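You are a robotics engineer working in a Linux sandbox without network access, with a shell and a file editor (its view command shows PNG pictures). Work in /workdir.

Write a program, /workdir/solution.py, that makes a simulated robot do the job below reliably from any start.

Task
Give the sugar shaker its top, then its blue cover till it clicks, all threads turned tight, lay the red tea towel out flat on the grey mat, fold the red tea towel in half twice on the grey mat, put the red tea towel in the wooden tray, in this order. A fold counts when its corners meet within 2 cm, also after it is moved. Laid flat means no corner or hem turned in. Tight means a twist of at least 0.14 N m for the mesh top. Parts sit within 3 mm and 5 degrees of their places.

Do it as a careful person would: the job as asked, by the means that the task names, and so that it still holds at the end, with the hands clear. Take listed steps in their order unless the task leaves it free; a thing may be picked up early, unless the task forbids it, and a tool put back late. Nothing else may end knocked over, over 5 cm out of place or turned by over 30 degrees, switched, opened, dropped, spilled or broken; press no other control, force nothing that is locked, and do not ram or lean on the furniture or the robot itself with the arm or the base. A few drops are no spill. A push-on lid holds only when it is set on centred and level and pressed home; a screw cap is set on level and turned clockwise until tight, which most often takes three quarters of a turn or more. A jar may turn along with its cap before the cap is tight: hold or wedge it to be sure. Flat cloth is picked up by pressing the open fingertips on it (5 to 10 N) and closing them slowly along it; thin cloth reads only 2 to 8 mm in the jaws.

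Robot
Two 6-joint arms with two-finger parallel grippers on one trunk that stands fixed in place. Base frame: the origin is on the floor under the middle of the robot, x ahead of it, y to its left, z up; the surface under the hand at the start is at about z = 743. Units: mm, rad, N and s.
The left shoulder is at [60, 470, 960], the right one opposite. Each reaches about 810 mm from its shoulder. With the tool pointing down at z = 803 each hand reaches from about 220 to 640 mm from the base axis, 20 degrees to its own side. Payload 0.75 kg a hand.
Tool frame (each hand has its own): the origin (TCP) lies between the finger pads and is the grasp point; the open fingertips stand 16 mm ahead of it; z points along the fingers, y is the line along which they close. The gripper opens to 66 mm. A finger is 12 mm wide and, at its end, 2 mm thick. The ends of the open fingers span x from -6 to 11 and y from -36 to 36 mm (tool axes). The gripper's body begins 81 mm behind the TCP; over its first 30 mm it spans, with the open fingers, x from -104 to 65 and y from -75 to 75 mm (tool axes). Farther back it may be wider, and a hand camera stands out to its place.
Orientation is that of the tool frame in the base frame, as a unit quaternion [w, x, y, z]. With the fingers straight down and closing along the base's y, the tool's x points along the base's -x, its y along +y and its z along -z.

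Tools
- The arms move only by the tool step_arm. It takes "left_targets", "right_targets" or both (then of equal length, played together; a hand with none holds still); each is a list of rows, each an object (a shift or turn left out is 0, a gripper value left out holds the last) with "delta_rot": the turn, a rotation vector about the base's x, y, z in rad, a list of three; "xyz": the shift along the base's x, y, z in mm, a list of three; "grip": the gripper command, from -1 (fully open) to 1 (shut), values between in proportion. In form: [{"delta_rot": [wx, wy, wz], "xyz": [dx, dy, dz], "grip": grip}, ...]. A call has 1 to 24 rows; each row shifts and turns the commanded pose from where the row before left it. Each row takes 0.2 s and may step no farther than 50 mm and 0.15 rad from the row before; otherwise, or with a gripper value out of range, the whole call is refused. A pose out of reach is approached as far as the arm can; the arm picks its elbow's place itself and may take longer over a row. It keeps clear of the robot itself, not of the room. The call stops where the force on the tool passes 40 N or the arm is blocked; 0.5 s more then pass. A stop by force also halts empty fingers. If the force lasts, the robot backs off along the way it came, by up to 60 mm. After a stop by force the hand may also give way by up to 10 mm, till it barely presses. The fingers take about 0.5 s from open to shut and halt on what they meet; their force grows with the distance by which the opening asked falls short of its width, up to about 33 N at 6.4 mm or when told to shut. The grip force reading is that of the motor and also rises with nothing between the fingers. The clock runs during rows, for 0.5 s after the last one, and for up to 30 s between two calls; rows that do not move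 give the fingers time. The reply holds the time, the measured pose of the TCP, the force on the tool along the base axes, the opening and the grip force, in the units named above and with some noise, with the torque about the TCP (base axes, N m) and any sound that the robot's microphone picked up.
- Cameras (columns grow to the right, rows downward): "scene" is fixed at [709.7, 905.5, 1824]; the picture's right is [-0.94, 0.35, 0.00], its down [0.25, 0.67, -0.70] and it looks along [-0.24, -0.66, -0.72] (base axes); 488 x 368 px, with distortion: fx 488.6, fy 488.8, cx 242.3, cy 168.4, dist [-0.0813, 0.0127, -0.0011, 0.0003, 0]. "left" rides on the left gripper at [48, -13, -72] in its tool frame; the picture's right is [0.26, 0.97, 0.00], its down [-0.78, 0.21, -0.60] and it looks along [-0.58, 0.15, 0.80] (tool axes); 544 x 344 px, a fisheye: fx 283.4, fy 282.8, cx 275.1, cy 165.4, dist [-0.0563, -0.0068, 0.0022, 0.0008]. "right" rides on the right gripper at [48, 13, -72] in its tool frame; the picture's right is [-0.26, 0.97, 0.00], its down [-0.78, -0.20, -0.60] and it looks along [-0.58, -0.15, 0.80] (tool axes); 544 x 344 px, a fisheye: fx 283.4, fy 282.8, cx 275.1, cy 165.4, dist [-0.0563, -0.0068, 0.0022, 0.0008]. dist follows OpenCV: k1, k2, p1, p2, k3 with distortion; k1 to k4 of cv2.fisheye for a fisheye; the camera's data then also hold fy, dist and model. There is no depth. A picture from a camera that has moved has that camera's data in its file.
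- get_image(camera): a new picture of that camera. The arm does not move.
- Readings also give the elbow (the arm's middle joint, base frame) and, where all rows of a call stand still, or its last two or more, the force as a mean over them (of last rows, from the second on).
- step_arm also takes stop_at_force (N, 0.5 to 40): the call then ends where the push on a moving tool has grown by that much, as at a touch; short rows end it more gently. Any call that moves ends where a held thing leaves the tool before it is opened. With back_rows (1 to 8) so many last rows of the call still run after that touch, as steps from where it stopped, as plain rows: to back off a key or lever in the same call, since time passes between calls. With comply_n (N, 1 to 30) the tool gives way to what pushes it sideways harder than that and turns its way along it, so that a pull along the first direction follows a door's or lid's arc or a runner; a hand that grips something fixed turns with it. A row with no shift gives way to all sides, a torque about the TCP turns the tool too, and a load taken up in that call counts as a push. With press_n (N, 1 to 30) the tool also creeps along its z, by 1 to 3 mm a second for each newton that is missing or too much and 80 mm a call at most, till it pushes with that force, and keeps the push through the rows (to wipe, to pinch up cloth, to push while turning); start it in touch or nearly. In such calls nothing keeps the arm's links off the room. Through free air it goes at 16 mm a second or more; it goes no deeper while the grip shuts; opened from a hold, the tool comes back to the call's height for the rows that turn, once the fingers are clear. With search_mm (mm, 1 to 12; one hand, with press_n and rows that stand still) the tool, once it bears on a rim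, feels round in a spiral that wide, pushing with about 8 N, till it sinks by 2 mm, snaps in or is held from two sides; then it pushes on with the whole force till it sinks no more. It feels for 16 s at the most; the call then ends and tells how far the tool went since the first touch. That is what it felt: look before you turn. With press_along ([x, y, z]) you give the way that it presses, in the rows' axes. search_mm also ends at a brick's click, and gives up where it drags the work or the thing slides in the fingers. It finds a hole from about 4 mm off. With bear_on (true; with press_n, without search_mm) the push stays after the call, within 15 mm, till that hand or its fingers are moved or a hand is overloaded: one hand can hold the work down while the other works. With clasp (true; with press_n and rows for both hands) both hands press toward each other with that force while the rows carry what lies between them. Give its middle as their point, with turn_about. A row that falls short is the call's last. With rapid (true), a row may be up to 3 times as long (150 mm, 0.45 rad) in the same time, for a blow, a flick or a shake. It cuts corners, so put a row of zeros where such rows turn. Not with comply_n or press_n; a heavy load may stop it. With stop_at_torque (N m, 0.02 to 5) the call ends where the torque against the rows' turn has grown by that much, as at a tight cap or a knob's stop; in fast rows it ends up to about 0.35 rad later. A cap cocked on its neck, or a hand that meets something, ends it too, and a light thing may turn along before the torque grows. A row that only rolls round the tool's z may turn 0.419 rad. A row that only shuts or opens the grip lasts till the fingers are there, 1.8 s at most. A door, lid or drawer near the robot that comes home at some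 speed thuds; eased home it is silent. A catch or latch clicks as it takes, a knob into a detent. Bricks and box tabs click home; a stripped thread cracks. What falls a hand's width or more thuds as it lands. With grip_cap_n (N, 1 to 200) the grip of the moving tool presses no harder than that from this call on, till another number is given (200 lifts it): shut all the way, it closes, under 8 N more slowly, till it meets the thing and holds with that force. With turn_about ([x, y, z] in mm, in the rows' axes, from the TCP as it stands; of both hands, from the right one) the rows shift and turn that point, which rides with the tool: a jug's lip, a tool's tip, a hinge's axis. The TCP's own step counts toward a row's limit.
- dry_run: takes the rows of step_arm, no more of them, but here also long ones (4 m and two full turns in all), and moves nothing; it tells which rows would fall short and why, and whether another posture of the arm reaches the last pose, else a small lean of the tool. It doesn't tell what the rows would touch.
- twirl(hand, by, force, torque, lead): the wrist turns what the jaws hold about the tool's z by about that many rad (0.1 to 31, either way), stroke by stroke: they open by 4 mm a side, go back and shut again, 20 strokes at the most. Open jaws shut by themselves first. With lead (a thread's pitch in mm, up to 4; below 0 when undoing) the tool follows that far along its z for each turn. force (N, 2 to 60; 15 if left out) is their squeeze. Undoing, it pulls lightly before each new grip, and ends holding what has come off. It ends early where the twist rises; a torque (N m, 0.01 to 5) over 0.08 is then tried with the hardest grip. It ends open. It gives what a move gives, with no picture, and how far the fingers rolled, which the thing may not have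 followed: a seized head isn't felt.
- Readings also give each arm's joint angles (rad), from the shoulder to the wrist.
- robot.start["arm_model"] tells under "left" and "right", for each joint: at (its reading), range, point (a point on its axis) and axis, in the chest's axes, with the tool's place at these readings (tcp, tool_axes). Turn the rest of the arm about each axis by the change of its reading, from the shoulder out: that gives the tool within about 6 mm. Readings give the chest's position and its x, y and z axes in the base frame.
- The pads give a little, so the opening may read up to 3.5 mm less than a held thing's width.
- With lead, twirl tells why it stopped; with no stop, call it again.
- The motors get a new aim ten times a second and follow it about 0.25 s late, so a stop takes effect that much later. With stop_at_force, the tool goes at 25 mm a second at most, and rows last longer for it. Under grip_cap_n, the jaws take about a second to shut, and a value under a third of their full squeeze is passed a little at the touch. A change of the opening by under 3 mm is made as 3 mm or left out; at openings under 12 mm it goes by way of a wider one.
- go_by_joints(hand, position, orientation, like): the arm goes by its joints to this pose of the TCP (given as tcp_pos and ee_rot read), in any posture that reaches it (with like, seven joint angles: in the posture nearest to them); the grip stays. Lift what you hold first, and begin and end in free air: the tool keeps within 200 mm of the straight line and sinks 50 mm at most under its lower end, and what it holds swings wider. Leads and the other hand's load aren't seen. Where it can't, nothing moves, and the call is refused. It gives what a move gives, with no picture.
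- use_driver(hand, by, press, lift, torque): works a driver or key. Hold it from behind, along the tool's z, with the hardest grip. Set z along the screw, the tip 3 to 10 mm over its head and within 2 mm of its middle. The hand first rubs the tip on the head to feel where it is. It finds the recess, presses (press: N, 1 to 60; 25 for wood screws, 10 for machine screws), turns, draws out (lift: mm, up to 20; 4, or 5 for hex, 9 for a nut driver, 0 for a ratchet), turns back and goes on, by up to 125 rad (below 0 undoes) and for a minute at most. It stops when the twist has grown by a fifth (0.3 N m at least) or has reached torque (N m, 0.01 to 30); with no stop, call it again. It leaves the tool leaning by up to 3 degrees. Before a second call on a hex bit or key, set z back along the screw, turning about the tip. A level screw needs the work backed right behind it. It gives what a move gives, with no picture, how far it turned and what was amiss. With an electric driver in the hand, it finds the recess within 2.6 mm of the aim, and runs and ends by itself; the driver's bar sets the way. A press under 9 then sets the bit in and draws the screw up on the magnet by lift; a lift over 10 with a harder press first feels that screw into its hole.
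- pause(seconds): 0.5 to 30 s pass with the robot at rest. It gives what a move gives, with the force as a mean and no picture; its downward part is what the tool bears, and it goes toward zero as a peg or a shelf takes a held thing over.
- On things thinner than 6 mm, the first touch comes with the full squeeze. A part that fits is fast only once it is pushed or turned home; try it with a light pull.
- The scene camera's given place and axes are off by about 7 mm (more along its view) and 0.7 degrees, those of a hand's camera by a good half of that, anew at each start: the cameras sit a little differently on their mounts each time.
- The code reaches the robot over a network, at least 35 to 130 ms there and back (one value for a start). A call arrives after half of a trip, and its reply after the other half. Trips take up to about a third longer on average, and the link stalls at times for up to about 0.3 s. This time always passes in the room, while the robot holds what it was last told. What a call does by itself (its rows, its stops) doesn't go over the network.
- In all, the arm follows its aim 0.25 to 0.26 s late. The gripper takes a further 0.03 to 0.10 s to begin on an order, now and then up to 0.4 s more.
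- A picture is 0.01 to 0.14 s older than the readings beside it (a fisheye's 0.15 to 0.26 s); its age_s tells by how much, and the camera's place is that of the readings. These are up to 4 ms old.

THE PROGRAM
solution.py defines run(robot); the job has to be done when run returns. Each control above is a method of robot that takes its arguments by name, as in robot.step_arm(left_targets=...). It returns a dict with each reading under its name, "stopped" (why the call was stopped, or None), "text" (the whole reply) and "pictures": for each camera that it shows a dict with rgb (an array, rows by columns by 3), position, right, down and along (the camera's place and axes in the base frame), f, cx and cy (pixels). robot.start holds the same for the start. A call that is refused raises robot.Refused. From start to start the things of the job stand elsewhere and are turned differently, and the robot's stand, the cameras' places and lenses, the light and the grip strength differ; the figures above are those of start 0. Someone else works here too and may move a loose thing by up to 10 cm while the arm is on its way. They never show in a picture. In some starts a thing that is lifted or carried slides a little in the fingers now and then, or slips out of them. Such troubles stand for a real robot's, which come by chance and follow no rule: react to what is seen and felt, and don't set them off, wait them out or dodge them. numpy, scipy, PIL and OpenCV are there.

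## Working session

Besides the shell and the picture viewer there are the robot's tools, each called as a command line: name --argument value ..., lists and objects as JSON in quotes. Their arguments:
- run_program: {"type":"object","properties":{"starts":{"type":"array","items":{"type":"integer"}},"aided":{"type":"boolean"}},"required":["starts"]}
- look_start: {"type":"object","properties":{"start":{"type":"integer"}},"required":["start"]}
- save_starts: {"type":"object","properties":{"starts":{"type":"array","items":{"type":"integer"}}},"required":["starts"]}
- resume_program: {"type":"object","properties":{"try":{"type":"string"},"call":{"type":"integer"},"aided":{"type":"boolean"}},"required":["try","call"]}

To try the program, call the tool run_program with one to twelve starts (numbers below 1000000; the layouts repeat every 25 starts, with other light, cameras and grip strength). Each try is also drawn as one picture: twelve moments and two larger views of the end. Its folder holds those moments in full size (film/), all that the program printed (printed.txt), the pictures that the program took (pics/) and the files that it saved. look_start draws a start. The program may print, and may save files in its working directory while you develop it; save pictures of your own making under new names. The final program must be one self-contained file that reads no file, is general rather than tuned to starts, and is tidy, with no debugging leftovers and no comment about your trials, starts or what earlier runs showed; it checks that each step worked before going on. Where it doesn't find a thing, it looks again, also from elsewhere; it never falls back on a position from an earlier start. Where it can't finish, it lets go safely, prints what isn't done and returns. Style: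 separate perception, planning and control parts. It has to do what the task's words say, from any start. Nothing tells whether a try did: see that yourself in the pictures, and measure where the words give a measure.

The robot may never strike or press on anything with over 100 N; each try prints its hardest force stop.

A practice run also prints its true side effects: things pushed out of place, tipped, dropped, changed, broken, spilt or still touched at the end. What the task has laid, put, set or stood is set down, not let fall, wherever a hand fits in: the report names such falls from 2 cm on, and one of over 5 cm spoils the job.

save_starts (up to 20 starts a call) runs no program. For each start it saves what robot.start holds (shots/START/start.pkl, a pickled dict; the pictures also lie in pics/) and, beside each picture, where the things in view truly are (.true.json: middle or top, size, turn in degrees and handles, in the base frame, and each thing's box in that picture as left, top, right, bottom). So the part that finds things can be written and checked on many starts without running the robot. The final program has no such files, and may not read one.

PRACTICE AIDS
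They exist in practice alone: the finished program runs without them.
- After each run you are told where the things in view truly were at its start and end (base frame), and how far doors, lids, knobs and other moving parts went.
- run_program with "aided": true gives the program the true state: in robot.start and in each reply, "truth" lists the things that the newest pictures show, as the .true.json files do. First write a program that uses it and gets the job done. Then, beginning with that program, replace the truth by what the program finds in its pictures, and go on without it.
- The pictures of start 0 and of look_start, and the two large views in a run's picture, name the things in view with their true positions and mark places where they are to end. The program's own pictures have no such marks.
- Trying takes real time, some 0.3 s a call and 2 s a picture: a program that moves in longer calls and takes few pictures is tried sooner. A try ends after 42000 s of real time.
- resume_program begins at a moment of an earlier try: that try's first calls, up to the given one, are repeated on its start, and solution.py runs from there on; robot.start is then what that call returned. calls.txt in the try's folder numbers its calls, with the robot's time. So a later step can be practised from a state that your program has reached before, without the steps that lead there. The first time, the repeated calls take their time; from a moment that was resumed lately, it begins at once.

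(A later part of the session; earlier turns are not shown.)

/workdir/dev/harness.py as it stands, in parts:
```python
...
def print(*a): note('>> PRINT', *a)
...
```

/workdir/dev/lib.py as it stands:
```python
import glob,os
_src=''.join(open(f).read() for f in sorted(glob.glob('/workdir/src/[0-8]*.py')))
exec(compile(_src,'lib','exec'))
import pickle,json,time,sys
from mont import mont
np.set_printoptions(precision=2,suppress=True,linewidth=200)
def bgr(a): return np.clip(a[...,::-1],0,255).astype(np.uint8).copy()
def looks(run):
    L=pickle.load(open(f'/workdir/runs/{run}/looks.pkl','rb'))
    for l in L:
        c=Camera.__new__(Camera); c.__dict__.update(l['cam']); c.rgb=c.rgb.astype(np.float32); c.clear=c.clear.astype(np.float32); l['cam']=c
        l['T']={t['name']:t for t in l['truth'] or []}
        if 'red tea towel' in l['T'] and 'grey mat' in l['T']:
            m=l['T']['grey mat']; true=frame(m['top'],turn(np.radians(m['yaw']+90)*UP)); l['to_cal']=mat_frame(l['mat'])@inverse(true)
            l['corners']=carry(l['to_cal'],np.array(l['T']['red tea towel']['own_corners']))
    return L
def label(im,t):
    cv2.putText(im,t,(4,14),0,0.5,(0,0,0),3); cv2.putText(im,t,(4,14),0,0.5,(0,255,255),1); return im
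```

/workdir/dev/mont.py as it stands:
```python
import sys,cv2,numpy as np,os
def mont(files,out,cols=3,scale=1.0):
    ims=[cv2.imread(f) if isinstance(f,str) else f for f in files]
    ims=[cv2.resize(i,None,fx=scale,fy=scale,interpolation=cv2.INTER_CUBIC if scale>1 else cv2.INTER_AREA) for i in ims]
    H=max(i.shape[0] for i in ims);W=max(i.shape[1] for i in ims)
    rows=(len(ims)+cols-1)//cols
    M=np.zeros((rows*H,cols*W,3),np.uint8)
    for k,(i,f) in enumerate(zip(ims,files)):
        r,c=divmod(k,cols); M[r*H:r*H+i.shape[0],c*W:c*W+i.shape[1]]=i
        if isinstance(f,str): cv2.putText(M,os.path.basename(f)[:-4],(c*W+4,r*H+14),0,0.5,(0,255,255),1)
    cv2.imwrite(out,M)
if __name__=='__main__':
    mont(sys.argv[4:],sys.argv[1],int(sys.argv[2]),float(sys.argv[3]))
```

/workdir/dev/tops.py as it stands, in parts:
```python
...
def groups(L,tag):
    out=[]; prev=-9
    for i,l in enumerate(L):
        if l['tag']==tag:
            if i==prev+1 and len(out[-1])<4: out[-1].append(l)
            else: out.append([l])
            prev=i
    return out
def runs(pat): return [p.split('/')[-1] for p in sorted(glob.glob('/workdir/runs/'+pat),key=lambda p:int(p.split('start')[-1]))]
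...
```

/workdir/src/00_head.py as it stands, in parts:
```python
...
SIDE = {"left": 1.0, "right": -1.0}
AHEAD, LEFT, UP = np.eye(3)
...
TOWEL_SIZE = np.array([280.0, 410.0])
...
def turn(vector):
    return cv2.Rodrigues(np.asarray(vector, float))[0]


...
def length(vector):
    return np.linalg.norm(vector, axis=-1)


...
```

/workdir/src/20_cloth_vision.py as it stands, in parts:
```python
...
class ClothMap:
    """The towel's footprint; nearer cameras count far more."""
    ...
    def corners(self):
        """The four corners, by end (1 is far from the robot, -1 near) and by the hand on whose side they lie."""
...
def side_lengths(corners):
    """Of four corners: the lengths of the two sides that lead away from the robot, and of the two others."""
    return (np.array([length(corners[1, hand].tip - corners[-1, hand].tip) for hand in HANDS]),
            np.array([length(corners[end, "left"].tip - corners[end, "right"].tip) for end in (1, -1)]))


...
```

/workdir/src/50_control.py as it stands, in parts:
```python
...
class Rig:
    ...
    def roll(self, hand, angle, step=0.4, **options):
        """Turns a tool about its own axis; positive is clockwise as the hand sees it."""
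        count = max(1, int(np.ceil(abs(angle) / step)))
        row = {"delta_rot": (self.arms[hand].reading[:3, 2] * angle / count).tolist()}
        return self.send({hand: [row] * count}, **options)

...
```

```bash
cd /workdir; cat dev/sh2.py dev/tops.py; sed -n '/^\[90 /,/^\[122 /p' runs/040_start3/log.txt | cut -c1-260
```

```text
from lib import *
# sh2.py cols scale run:idx,idx ... 
ims=[]
for a in sys.argv[3:]:
    run,sel=a.split(':'); L=looks(run); idx=[]
    for t in sel.split(','):
        if t.lstrip('-').isdigit(): idx.append(int(t)%len(L))
        elif '..' in t: idx+=list(range(int(t.split('..')[0]),min(int(t.split('..')[1])+1,len(L))))
        else: idx+=[i for i,l in enumerate(L) if l['tag']==t]
    for i in idx:
        l=L[i]; im=bgr(l['cam'].rgb)
        if 'corners' in l:
            for k,u in enumerate(l['cam'].project(l['corners'])):
                if abs(u).max()<2000: cv2.circle(im,tuple(u.round().astype(int)),2,(0,255,0),-1); cv2.putText(im,str(k),tuple(u.round().astype(int)+3),0,0.4,(0,255,0),1)
        ims.append(label(im,f"{run[-7:]} {i} {l['name']} {l['tag']} {l['opening'].get(l['name'],'')}"))
mont(ims,'/workdir/view/a.png',int(sys.argv[1]),float(sys.argv[2]))
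from lib import *
# tops.py cols mm_per_px run:k,k  (k-th survey)
def top(group,step,area=None,z=745):
    m=group[0]['mat']; g=Grid(area or (m[0]-200,m[0]+180,m[1]-260,m[1]+270),step); best=np.zeros(g.xy.shape[:2]); im=np.zeros(g.xy.shape[:2]+(3,))
    for l in group:
        a,v=g.view(l['cam'],z); w=v/length(np.dstack([g.xy,np.full(best.shape,z)])-l['cam'].position)
        im[w>best]=a[w>best]; best=np.maximum(best,w)
    im=bgr(im*1.15)
    if 'corners' in group[-1]:
        for k,u in enumerate(g.cell(group[-1]['corners'])): cv2.circle(im,tuple(u.round().astype(int)),2,(0,255,0),-1); cv2.putText(im,str(k),tuple(u.round().astype(int)+3),0,0.45,(0,255,0),1)
    return im
def groups(L,tag):
    out=[]; prev=-9
    for i,l in enumerate(L):
        if l['tag']==tag:
            if i==prev+1 and len(out[-1])<4: out[-1].append(l)
            else: out.append([l])
            prev=i
    return out
def runs(pat): return [p.split('/')[-1] for p in sorted(glob.glob('/workdir/runs/'+pat),key=lambda p:int(p.split('start')[-1]))]
if __name__=='__main__':
  ims=[]
  for a in sys.argv[3:]:
    pat,sel,tag=(a.split(':')+['',''])[:3]
    for run in runs(pat):
        G=groups(looks(run),tag or 'survey')
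        for k in (map(int,sel.split(',')) if sel else range(len(G))):
            if -len(G)<=k<len(G): ims.append(label(top(G[k],float(sys.argv[2])),f'{run} {tag} {k}'))
  mont(ims,'/workdir/view/a.png',int(sys.argv[1]),1.0)
[90 138s]    . step_arm  [4] 5.2s r p[274.4, -220.5, 858.3] F[0.3, 0.3, -4.7] M[0.13, -0.06, -0.06] w44.1 g0.1 
[91 141s]    . step_arm  [9] 10.3s r p[351.8, -47.1, 964.8] F[-7.1, -9.1, -3.4] M[0.13, -0.09, 0.04] w66.0 g0.1 
[92 141s] look 18 right take_upper_flap can [628, -389, 781] y-90 t0 | top [660, -480, 750] y-121 t0 | cover [703, 241, 746] y-70 t0 | towel own [[257, -250, 761], [483, -93, 744], [276, 246, 758], [502, 72, 744]] top 773.0 open 0.61
[92 141s] >> < flaps {'left': ([480, -94], 3), 'right': ([498, 71], 2)} {'left': 0.45, 'right': 0.08}
[93 143s]    . step_arm  [7] 7.5s r p[431.4, -107.2, 868.2] F[2.4, 1.5, 3.0] M[-0.1, 0.14, -0.01] w66.0 g0.1 
[94 143s] look 19 right take_corner can [628, -389, 781] y-90 t0 | top [660, -480, 750] y-121 t0 | cover [703, 241, 746] y-70 t0 | towel own [[257, -250, 761], [483, -93, 744], [276, 246, 758], [502, 72, 744]] top 773.0 open 0.61
[95 144s]    . step_arm  [4] 5.1s r p[465.4, -79.5, 807.8] F[-7.6, -6.8, 1.5] M[-0.1, 0.14, 0.02] w33.9 g0.0 
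[96 146s]    . step_arm  [4] 4.6s r p[465.3, -77.8, 772.5] F[1.7, 2.0, 2.3] M[-0.08, 0.15, 0.0] w33.9 g0.1 
[97 146s]    . step_arm  [1] 3.2s r p[465.4, -77.7, 760.5] F[1.2, -0.1, 4.4] M[-0.13, 0.12, 0.0] w33.9 g0.1 
[98 148s]    . step_arm {'press_n': 7.0, 'press_along': [0.0, 0.0, -1.0]} [3] 6.8s r p[465.9, -77.3, 760.0] F[3.8, 2.5, 12.8] M[-0.27, 0.2, 0.02] w33.9 g0.1 
[99 150s]    . step_arm {'press_n': 7.0, 'press_along': [0.0, 0.0, -1.0]} [12] 15.3s r p[459.8, -66.2, 760.1] F[-5.7, -8.5, 8.1] M[0.01, -0.02, 0.01] w0.0 g26.4 
[100 153s]    . step_arm  [3] 11.1s r p[460.6, -66.0, 760.2] F[7.5, 7.4, 4.9] M[-0.14, 0.18, 0.0] w0.0 g25.5 
[100 153s] >> < pinch FAILED the fingers closed without the towel
[101 154s]    . step_arm  [1] 6.5s r p[460.9, -65.8, 760.3] F[7.1, 6.4, 4.5] M[-0.14, 0.18, 0.03] w33.3 g0.1 
[102 156s]    . step_arm  [5] 6.6s r p[455.1, -63.2, 839.8] F[-0.4, -0.1, -3.7] M[0.12, -0.11, 0.01] w33.9 g0.1 
[103 158s]    . step_arm  [7] 8.0s r p[433.9, -103.3, 869.3] F[7.3, 6.6, -1.2] M[0.15, -0.07, -0.02] w66.0 g0.0 
[104 158s] look 20 right take_corner can [628, -389, 781] y-90 t0 | top [660, -480, 750] y-121 t0 | cover [703, 241, 746] y-70 t0 | towel own [[260, -252, 759], [485, -92, 744], [276, 246, 758], [502, 73, 744]] top 773.0 open 0.61
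[105 159s]    . step_arm  [4] 6.1s r p[465.3, -76.5, 809.0] F[-8.7, -7.6, 1.0] M[-0.01, 0.07, 0.02] w33.9 g0.0 
[106 160s]    . step_arm  [4] 5.8s r p[467.1, -78.1, 774.8] F[3.2, 1.3, 2.1] M[-0.17, 0.1, 0.01] w33.9 g0.1 
[107 161s]    . step_arm  [2] 4.2s r p[467.7, -78.0, 760.5] F[2.3, 2.7, 4.2] M[-0.16, 0.11, 0.0] w33.9 g0.2 
[108 162s]    . step_arm {'press_n': 7.0, 'press_along': [0.0, 0.0, -1.0]} [3] 7.1s r p[468.2, -77.6, 760.4] F[-2.3, -1.3, 7.7] M[-0.24, 0.14, 0.03] w33.9 g0.0 
[109 166s]    . step_arm {'press_n': 7.0, 'press_along': [0.0, 0.0, -1.0]} [12] 17.6s r p[465.8, -68.5, 760.0] F[-6.7, -9.5, 8.2] M[0.03, -0.11, 0.07] w0.0 g6.2 
[110 168s]    . step_arm  [3] 12.6s r p[466.2, -68.4, 760.1] F[8.0, 7.7, 4.5] M[-0.13, 0.19, 0.0] w0.0 g25.5 
[110 168s] >> < pinch FAILED the fingers closed without the towel
[111 170s]    . step_arm  [1] 8.0s r p[467.5, -69.1, 760.5] F[5.5, 4.8, 1.5] M[-0.11, 0.2, 0.0] w33.9 g0.1 
[112 171s]    . step_arm  [5] 6.0s r p[459.5, -64.0, 840.0] F[2.2, 1.3, -3.2] M[0.16, -0.1, 0.01] w33.9 g0.0 
[113 173s]    . step_arm  [7] 7.6s r p[437.8, -104.2, 867.8] F[8.5, 8.6, -1.4] M[0.07, -0.02, -0.02] w66.0 g0.1 
[114 173s] look 21 right take_corner can [628, -389, 781] y-90 t0 | top [660, -480, 750] y-121 t0 | cover [703, 241, 746] y-70 t0 | towel own [[264, -253, 758], [486, -89, 744], [276, 246, 758], [502, 73, 744]] top 773.0 open 0.61
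[115 175s]    . step_arm  [4] 5.7s r p[464.8, -76.2, 807.6] F[-7.4, -7.7, 1.7] M[-0.09, 0.12, 0.01] w33.9 g0.2 
[116 176s]    . step_arm  [4] 4.8s r p[467.7, -74.2, 775.6] F[-7.4, -6.1, 1.2] M[-0.14, 0.09, 0.02] w33.9 g0.0 
[117 177s]    . step_arm  [2] 3.7s r p[467.0, -75.5, 760.6] F[-2.4, -3.4, 2.7] M[-0.02, 0.04, 0.03] w33.9 g0.0 
[118 178s]    . step_arm {'press_n': 7.0, 'press_along': [0.0, 0.0, -1.0]} [3] 5.6s r p[467.9, -74.6, 760.1] F[-9.0, -7.8, 11.5] M[-0.16, 0.19, -0.01] w33.9 g0.1 
[119 181s]    . step_arm {'press_n': 7.0, 'press_along': [0.0, 0.0, -1.0]} [12] 19.8s r p[463.0, -64.1, 760.3] F[-6.5, -10.0, 9.7] M[0.08, -0.02, 0.0] w1.8 g32.6 
[120 183s]    . step_arm  [3] 13.5s r p[463.6, -63.9, 760.1] F[8.1, 7.5, 5.8] M[-0.17, 0.18, 0.02] w1.8 g33.2 
[121 184s]    . pause {'seconds': 0.5} [] 5.1s l p[277.0, 224.9, 773.8] F[3.7, -4.3, -4.3] M[0.15, 0.06, -0.01] w1.8 g32.9 r p[463.6, -63.9, 760.1] F[7.0, 7.7, 4.8] M[-0.19, 0.18, -0.02] w1.8 g32.7 
[122 184s] look 22 scene truth can [628, -389, 781] y-90 t0 | top [660, -480, 750] y-121 t0 | cover [703, 241, 746] y-70 t0 | towel own [[283, -257, 756], [473, -74, 744], [276, 246, 758], [501, 73, 744]] top 773.0 open 0.6
```

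```bash
cd /workdir/dev; python3 tops.py 4 1.3 '040_start0:0' '040_start1:0' '040_start3:0' '040_start4:1' '040_start5:0' '040_start6:0' '040_start8:0' '040_start10:0,1' '040_start19:0' '040_start5:1' '040_start4:0'
```

```text
(no output)
```

View /workdir/view/a.png

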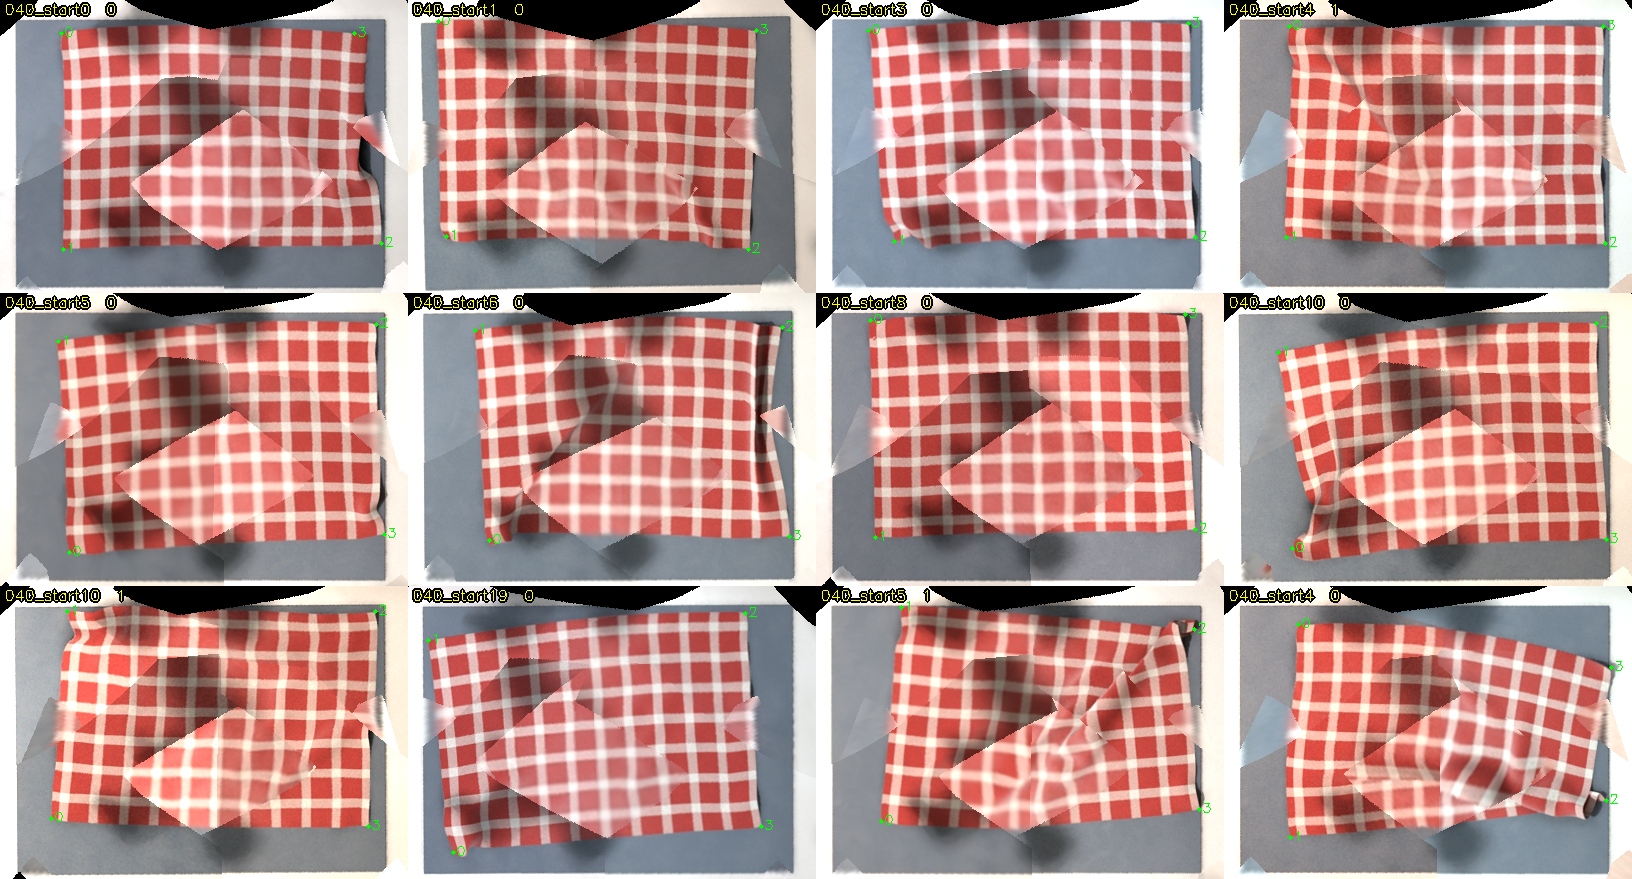

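```bash
cd /workdir/dev; grep look ../runs/040_start8/log.txt | tail -18 | sed 's/can .*towel own//' | cut -c1-200; python3 sh2.py 4 0.75 040_start8:-14..-1 040_start19:-6..-1 2>&1 | tail -3; python3 - <<'EOF'
from lib import *
print(len(looks('040_start8')),len(looks('040_start19')))
EOF
```

```text
[100 163s] look 20 scene truth  [[274, -252, 757], [464, -67, 744], [279, 243, 741], [507, 69, 744]] top 776.0 open 0.6
[112 189s] look 21 left survey  [[278, -250, 744], [560, -244, 744], [550, 173, 744], [271, 160, 754]] top 754.0 open 0.98
[113 189s] look 22 right survey  [[278, -250, 744], [560, -244, 744], [550, 173, 744], [271, 160, 754]] top 754.0 open 0.98
[115 192s] look 23 left survey  [[278, -250, 744], [560, -244, 744], [550, 173, 744], [271, 160, 754]] top 754.0 open 0.98
[116 192s] look 24 right survey  [[278, -250, 744], [560, -244, 744], [550, 173, 744], [271, 160, 754]] top 754.0 open 0.98
[124 210s] look 25 scene truth  [[300, -251, 744], [542, -245, 744], [535, 172, 744], [294, 161, 753]] top 764.0 open 0.9
[132 224s] look 26 left survey  [[443, -244, 746], [446, -245, 748], [446, 172, 746], [442, 169, 744]] top 753.0 open 0.51
[133 224s] look 27 right survey  [[443, -244, 746], [446, -245, 748], [446, 172, 746], [442, 169, 744]] top 753.0 open 0.51
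[143 246s] look 28 scene truth  [[430, -233, 746], [432, -234, 748], [437, 163, 746], [433, 160, 744]] top 765.0 open 0.48
[152 256s] look 29 right ridge  [[432, -230, 746], [435, -231, 748], [436, 159, 746], [432, 156, 744]] top 775.0 open 0.48
[161 275s] look 30 right survey  [[297, -135, 744], [302, -131, 744], [294, -131, 749], [294, -137, 745]] top 760.0 open 0.26
[163 277s] look 31 right survey  [[297, -135, 744], [302, -131, 744], [294, -131, 749], [294, -137, 745]] top 760.0 open 0.26
[164 277s] look 32 scene find_tray  [[297, -135, 744], [302, -131, 744], [294, -131, 749], [294, -137, 745]] top 760.0 open 0.26
[166 281s] look 33 right find_tray  [[297, -135, 744], [302, -131, 744], [294, -131, 749], [294, -137, 745]] top 760.0 open 0.26
[168 284s] look 34 right find_tray  [[297, -135, 744], [302, -131, 744], [294, -131, 749], [294, -137, 745]] top 760.0 open 0.26
[176 303s] look 35 scene truth  [[303, -138, 744], [308, -133, 744], [334, -119, 747], [301, -141, 746]] top 778.0 open 0.24
[185 326s] look 36 right survey  [[301, -397, 757], [326, -403, 757], [342, -377, 746], [296, -428, 760]] top 788.0 open 0.26
[187 328s] look 37 right survey  [[301, -397, 757], [326, -403, 757], [342, -377, 746], [296, -428, 760]] top 788.0 open 0.26
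38 34
```

```bash
cd /workdir/dev; python3 sh2.py 3 1.0 040_start8:26,27,29,30,31,36,37 040_start19:31,32
```

```text
(no output)
```

View /workdir/view/a.png

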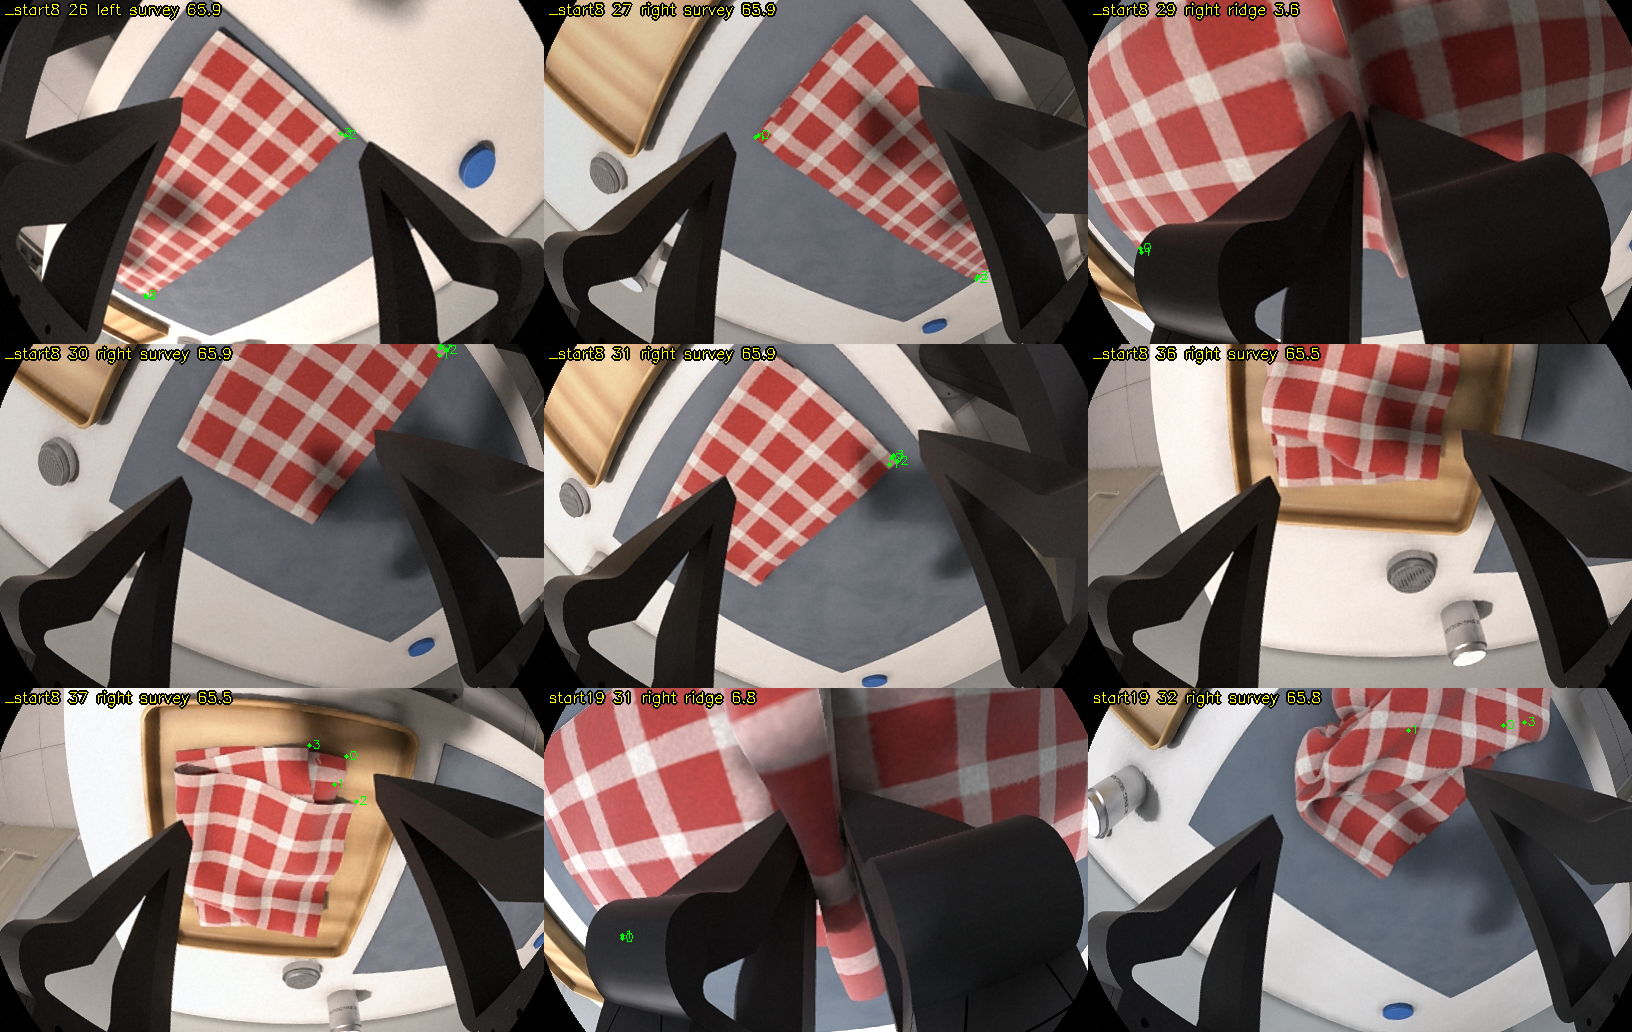

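```bash
cd /workdir; sed -n '/^\[169 /,$p' runs/040_start19/log.txt | sed 's/can .*towel own//' | cut -c1-230 | head -40; sed -n '/^\[143 /,/^\[161 /p' runs/040_start8/log.txt | sed 's/can .*towel own//' | cut -c1-230; ls runs/040_start19/film runs/040_start19
```

```text
[169 267s] look 30 scene truth  [[430, -169, 746], [430, -169, 744], [426, 217, 744], [429, 214, 745]] top 777.0 open 0.46
[169 267s] >> < pinch aim [array([325,  15, 745])] lean [0.0] r:w4.2 tip[326  14 746] c0@208
[170 269s]    . step_arm  [4] 11.9s r p[329.0, 12.0, 781.3] F[1.5, 2.1, -4.4] M[0.14, -0.06, -0.02] w4.2 g23.8 
[171 270s]    . step_arm  [1] 6.6s r p[329.3, 12.4, 783.2] F[3.7, 6.5, -3.1] M[-0.01, 0.03, 0.0] w46.2 g0.1 
[172 272s]    . step_arm  [7] 5.2s r p[374.6, 17.6, 770.7] F[-2.7, -3.9, 1.1] M[-0.15, 0.15, 0.01] w46.2 g0.1 
[173 273s]    . step_arm  [3] 3.9s r p[375.0, 18.0, 769.8] F[-7.2, -11.2, 1.1] M[0.19, -0.03, -0.02] w46.2 g0.1 
[174 274s]    . step_arm  [3] 3.1s r p[373.4, 18.7, 769.7] F[-2.1, -3.2, 1.5] M[0.12, -0.13, 0.0] w46.2 g0.0 
[175 275s]    . step_arm  [3] 7.2s r p[370.3, 13.8, 764.4] F[-7.0, -9.6, 1.4] M[0.14, -0.05, -0.01] w46.2 g0.0 
[176 277s]    . step_arm  [2] 8.0s r p[370.1, 13.8, 764.9] F[-3.3, -3.1, 1.5] M[-0.13, 0.06, -0.01] w6.8 g32.8 
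[177 278s]    . pause {'seconds': 0.5} [] 6.9s l p[344.0, 601.3, 1022.5] F[-5.4, -2.0, -2.6] M[0.04, -0.11, -0.02] w66.0 g0.0 r p[370.1, 13.8, 764.9] F[-2.0, -3.6, 1.7] M[-0.11, 0.04, 0.0] w6.8 g33.0 
[178 278s] look 31 right ridge  [[429, -150, 746], [428, -151, 744], [419, 206, 744], [424, 196, 745]] top 781.0 open 0.43
[178 278s] >> < take_strip_middle r:w6.8 tip[364  12 747] c0@173TRUE [[425, -149, 746], [424, -150, 744], [413, 206, 744], [418, 196, 745]] [2, 357, 11, 346] top 781.0 open 0.43 pairs [ 2. 11.] spread 357.1
[179 281s]    . step_arm  [11] 21.1s r p[373.5, 16.5, 982.6] F[-4.5, -7.1, -2.9] M[0.16, -0.04, 0.05] w6.8 g33.2 
[180 286s]    . step_arm  [24] 43.0s r p[348.6, -86.7, 796.0] F[-5.7, -6.4, 1.3] M[0.04, -0.13, 0.01] w5.8 g32.8 
[181 288s]    . step_arm  [6] 16.6s r p[478.4, -87.9, 763.4] F[-3.1, -2.6, 7.0] M[-0.19, 0.19, 0.06] w5.8 g33.1 
[182 289s]    . step_arm  [3] 11.4s r p[492.3, -89.3, 764.4] F[9.7, 7.0, -2.6] M[-0.08, 0.18, 0.04] w5.8 g32.7 
[183 290s]    . step_arm  [3] 8.3s r p[495.2, -88.7, 770.6] F[-0.5, -0.2, -2.9] M[0.11, -0.14, -0.06] w5.8 g33.2 
[184 292s]    . step_arm  [4] 8.5s r p[486.9, -90.5, 772.4] F[13.9, 9.2, -3.4] M[-0.02, 0.14, 0.04] w23.8 g0.1 
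[185 294s]    . step_arm  [7] 8.4s r p[507.6, -92.3, 853.0] F[0.2, -0.3, -3.7] M[0.12, -0.08, -0.05] w23.8 g0.0 
[186 294s]    . step_arm  [1] 1.3s r p[507.3, -91.5, 862.7] F[-0.4, 0.9, -4.1] M[0.13, -0.11, -0.08] w23.8 g0.0 
[187 297s]    . step_arm  [9] 5.4s r p[430.2, -110.4, 900.9] F[8.1, 7.4, -0.8] M[0.15, -0.03, -0.04] w65.8 g0.1 
[188 297s] look 32 right survey  [[333, -49, 744], [402, -99, 746], [242, -62, 741], [312, -39, 744]] top 783.0 open 0.27
[189 298s]    . step_arm  [6] 2.0s r p[305.9, -119.8, 901.5] F[5.9, 8.0, -1.4] M[-0.14, 0.12, 0.0] w65.8 g0.1 
[190 298s] look 33 right survey  [[333, -49, 744], [402, -99, 746], [242, -62, 741], [312, -39, 744]] top 783.0 open 0.27
[190 298s] >> SURVEY 31635 [([513, -8], 2), ([515, -112], 8), ([242, -68], 2), ([288, -130], 2)] [[278.0, 227.0], [104.0, 77.0]] TRUE [[328, -48, 744], [398, -98, 746], [237, -62, 741], [307, -38, 744]] [85, 164, 74, 23] top 783.0
[190 298s] Traceback (most recent call last):
  File "solution.py", line 2049, in run
    experiment(Spy(robot))
    ~~~~~~~~~~^^^^^^^^^^^^
  File "solution.py", line 2133, in experiment
    c = fold_across(rig, c); note('>> PACKET')
  File "solution.py", line 1926, in fold_across
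    return packet_corners(rig, place @ frame([-20.0, 0.0, 0.0]))
  File "solution.py", line 1934, in packet_corners
    raise Failure("the folded towel does not lie square")
<run_path>.Failure: the folded towel does not lie square

[143 246s] look 28 scene truth  [[430, -233, 746], [432, -234, 748], [437, 163, 746], [433, 160, 744]] top 765.0 open 0.48
[143 246s] >> < pinch aim [array([331, -35, 745])] lean [0.0] r:w4.4 tip[334 -34 745] c0@218
[144 247s]    . step_arm  [4] 12.0s r p[337.1, -37.8, 782.2] F[1.8, 4.2, -3.6] M[0.17, -0.07, -0.01] w4.4 g21.8 
[145 248s]    . step_arm  [1] 6.4s r p[337.0, -37.7, 782.2] F[2.0, 5.2, -4.2] M[-0.04, -0.01, -0.02] w46.2 g0.0 
[146 250s]    . step_arm  [7] 4.6s r p[380.5, -37.8, 764.9] F[-3.8, -4.0, 2.3] M[-0.11, 0.13, -0.02] w46.2 g0.1 
[147 252s]    . step_arm  [3] 4.9s r p[383.1, -36.6, 763.9] F[-3.8, -5.6, 0.5] M[0.11, -0.05, 0.0] w46.2 g0.2 
[148 253s]    . step_arm  [3] 4.6s r p[380.5, -38.5, 764.8] F[1.3, 1.0, -4.8] M[0.09, -0.13, 0.03] w46.2 g0.0 
[149 254s]    . step_arm  [3] 3.9s r p[381.1, -37.2, 766.2] F[0.0, -1.2, -3.1] M[-0.13, 0.05, 0.05] w46.2 g0.2 
[150 255s]    . step_arm  [2] 7.6s r p[382.0, -34.3, 768.1] F[-1.7, -1.4, -1.2] M[0.09, -0.1, -0.02] w3.6 g33.0 
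[151 256s]    . pause {'seconds': 0.5} [] 7.6s l p[344.6, 597.2, 1021.9] F[-4.9, -3.2, -2.7] M[0.1, -0.11, 0.0] w65.9 g0.0 r p[381.8, -34.2, 768.2] F[-2.2, -2.3, 0.3] M[0.11, -0.11, -0.03] w3.6 g33.6 
[152 256s] look 29 right ridge  [[432, -230, 746], [435, -231, 748], [436, 159, 746], [432, 156, 744]] top 775.0 open 0.48
[152 256s] >> < take_strip_middle r:w3.6 tip[375 -33 752] c3@199TRUE [[429, -228, 746], [432, -229, 748], [433, 160, 746], [429, 157, 744]] [4, 390, 5, 386] top 775.0 open 0.48 pairs [4. 5.] spread 390.0
[153 260s]    . step_arm  [11] 19.6s r p[382.8, -34.2, 980.6] F[-7.6, -10.5, -3.5] M[0.17, -0.03, 0.05] w3.6 g33.1 
[154 265s]    . step_arm  [24] 44.1s r p[352.6, -186.5, 814.6] F[-6.2, -4.1, 2.1] M[0.04, -0.14, -0.08] w3.6 g33.1 
[155 267s]    . step_arm  [6] 19.4s r p[485.2, -187.2, 777.6] F[-12.1, -6.5, 1.5] M[-0.01, -0.16, -0.04] w3.6 g33.0 
[156 268s]    . step_arm  [3] 12.3s r p[495.7, -184.8, 767.8] F[-1.3, -0.1, 6.8] M[-0.11, 0.13, 0.0] w4.0 g33.2 
[157 270s]    . step_arm  [4] 13.6s r p[487.9, -186.9, 770.2] F[13.2, 6.7, -3.7] M[-0.02, 0.14, 0.05] w23.9 g0.1 
[158 272s]    . step_arm  [7] 10.2s r p[508.3, -187.2, 850.3] F[-0.3, -0.3, -3.8] M[0.05, -0.16, -0.03] w23.9 g0.1 
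[159 272s]    . step_arm  [1] 1.6s r p[507.8, -187.0, 859.5] F[-1.0, 0.0, -4.4] M[0.04, -0.19, -0.02] w23.9 g0.0 
[160 275s]    . step_arm  [10] 4.2s r p[430.8, -207.8, 899.8] F[7.4, 5.9, -0.3] M[-0.07, 0.14, 0.02] w65.9 g0.1 
[161 275s] look 30 right survey  [[297, -135, 744], [302, -131, 744], [294, -131, 749], [294, -137, 745]] top 760.0 open 0.26
runs/040_start19:
cal.pkl
calls.txt
film
film.png
log.txt
looks.pkl
pics
printed.txt
solution.py

runs/040_start19/film:
00_0s.png
01_22s.png
02_41s.png
03_63s.png
04_83s.png
05_107s.png
06_126s.png
07_141s.png
08_177s.png
09_210s.png
10_250s.png
11_299s.png
```

```bash
cd /workdir/dev; cat > f1.py <<'EOF'
from tops import *
def fit_rect(corners,size):
    tips=np.array([c.tip for c in corners.values()]); ideal=np.array([[e,SIDE[h]] for e,h in corners])*size/2
    off=tips-tips.mean(0); a=np.arctan2(np.sum(ideal[:,0]*off[:,1]-ideal[:,1]*off[:,0]),np.sum(ideal*off))
    return tips.mean(0),turn(a*UP)[:2,:2],ideal
for pat in sys.argv[1:]:
  for run in runs(pat):
    for k,g in enumerate(groups(looks(run),'survey')):
        if len(g)<4: continue
        cl=ClothMap([l['cam'] for l in g])
        try: c=cl.corners()
        except Failure as f: print(run,k,f); continue
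        m,R,ideal=fit_rect(c,TOWEL_SIZE); loc=(cl.outline-m)@R
        depth=np.min(TOWEL_SIZE/2-abs(loc),1)
        tips=(np.array([x.tip for x in c.values()])-m)@R
        T=g[-1]['corners']; t=g[-1]['T']['red tea towel']
        print(run,k,'depth %.0f'%depth.max(),'res',length(tips-ideal).round(),'blunt',[round(x.bluntness) for x in c.values()],np.r_[side_lengths(c)].round(),'| true',length(T-np.roll(T,-1,0)).round(),(T[:,2]-744).round(),t['top_z'],t['lies_open'])
EOF
python3 f1.py '040_*' '039_*' '037_*' | sed 's/\. / /g; s/\.\]/]/g'
```

```text
040_start0 0 depth 23 res [ 5  3 11  5] blunt [6, 2, 1, 3] [269 278 411 397] | true [281 413 275 381] [5 0 0 0] 761.0 0.94
040_start1 0 depth 8 res [ 5 12  4  5] blunt [9, 9, 4, 5] [280 281 393 412] | true [280 393 284 413] [ 0 10  0  1] 756.0 0.98
040_start3 0 depth 15 res [ 6 18  7  8] blunt [6, 10, 4, 1] [274 276 388 415] | true [277 391 278 416] [0 0 0 4] 755.0 0.97
040_start4 0 depth 43 res [52  5 48  6] blunt [2, 3, 6, 2] [182 274 397 409] | true [277 413 173 411] [ 0  0  0 10] 776.0 0.85
040_start4 1 depth 7 res [3 6 4 5] blunt [2, 2, 3, 1] [277 270 414 406] | true [274 414 282 408] [0 0 2 5] 757.0 0.97
040_start5 0 depth 10 res [5 2 5 3] blunt [2, 10, 5, 2] [272 275 408 415] | true [275 415 273 410] [0 0 4 0] 753.0 0.99
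040_start5 1 depth 26 res [21  5 19 19] blunt [2, 7, 5, 2] [244 278 412 381] | true [279 382 234 413] [ 0  0 10  0] 764.0 0.9
040_start6 0 depth 29 res [ 8 14 13  4] blunt [5, 1, 2, 3] [268 278 389 396] | true [274 399 272 390] [13  0  3  0] 766.0 0.92
040_start8 0 depth 3 res [4 1 3 2] blunt [3, 2, 7, 3] [276 280 414 410] | true [282 417 279 410] [ 0  0  0 10] 754.0 0.98
040_start10 0 depth 30 res [5 7 3 7] blunt [4, 5, 4, 1] [276 266 403 413] | true [256 415 281 408] [18  0  0  0] 765.0 0.96
040_start10 1 depth 16 res [ 7  5  2 13] blunt [5, 6, 2, 1] [274 269 410 398] | true [270 400 280 412] [0 1 5 0] 757.0 0.98
040_start19 0 depth 9 res [6 6 3 2] blunt [3, 7, 2, 2] [275 278 400 412] | true [278 413 278 402] [3 0 0 0] 757.0 0.98
039_start1 0 depth 23 res [21 19 16 17] blunt [10, 1, 4, 2] [271 282 370 377] | true [281 335 276 353] [2 2 1 4] 754.0 0.9
039_start2 0 depth 31 res [ 2 12 18 23] blunt [4, 12, 90, 2] [280 257 407 373] | true [261 409 284 343] [0 6 0 6] 768.0 0.91
039_start3 0 depth 9 res [7 4 3 4] blunt [1, 11, 2, 3] [276 273 401 413] | true [274 415 277 403] [0 0 0 3] 751.0 0.98
039_start5 0 depth 15 res [10 13 15  3] blunt [1, 5, 11, 4] [257 269 396 402] | true [268 405 257 403] [ 7  5  9 12] 765.0 0.95
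039_start8 0 depth 32 res [ 7 10 16 24] blunt [8, 23, 4, 1] [272 258 405 374] | true [264 405 277 342] [0 0 0 3] 765.0 0.91
037_start3 0 depth 11 res [3 6 4 2] blunt [4, 5, 3, 4] [275 275 403 406] | true [275 407 278 409] [0 4 5 9] 753.0 0.98
037_start5 0 depth 18 res [ 6  4  3 13] blunt [6, 4, 1, 2] [275 272 410 396] | true [275 379 275 410] [5 0 0 2] 761.0 0.95
```

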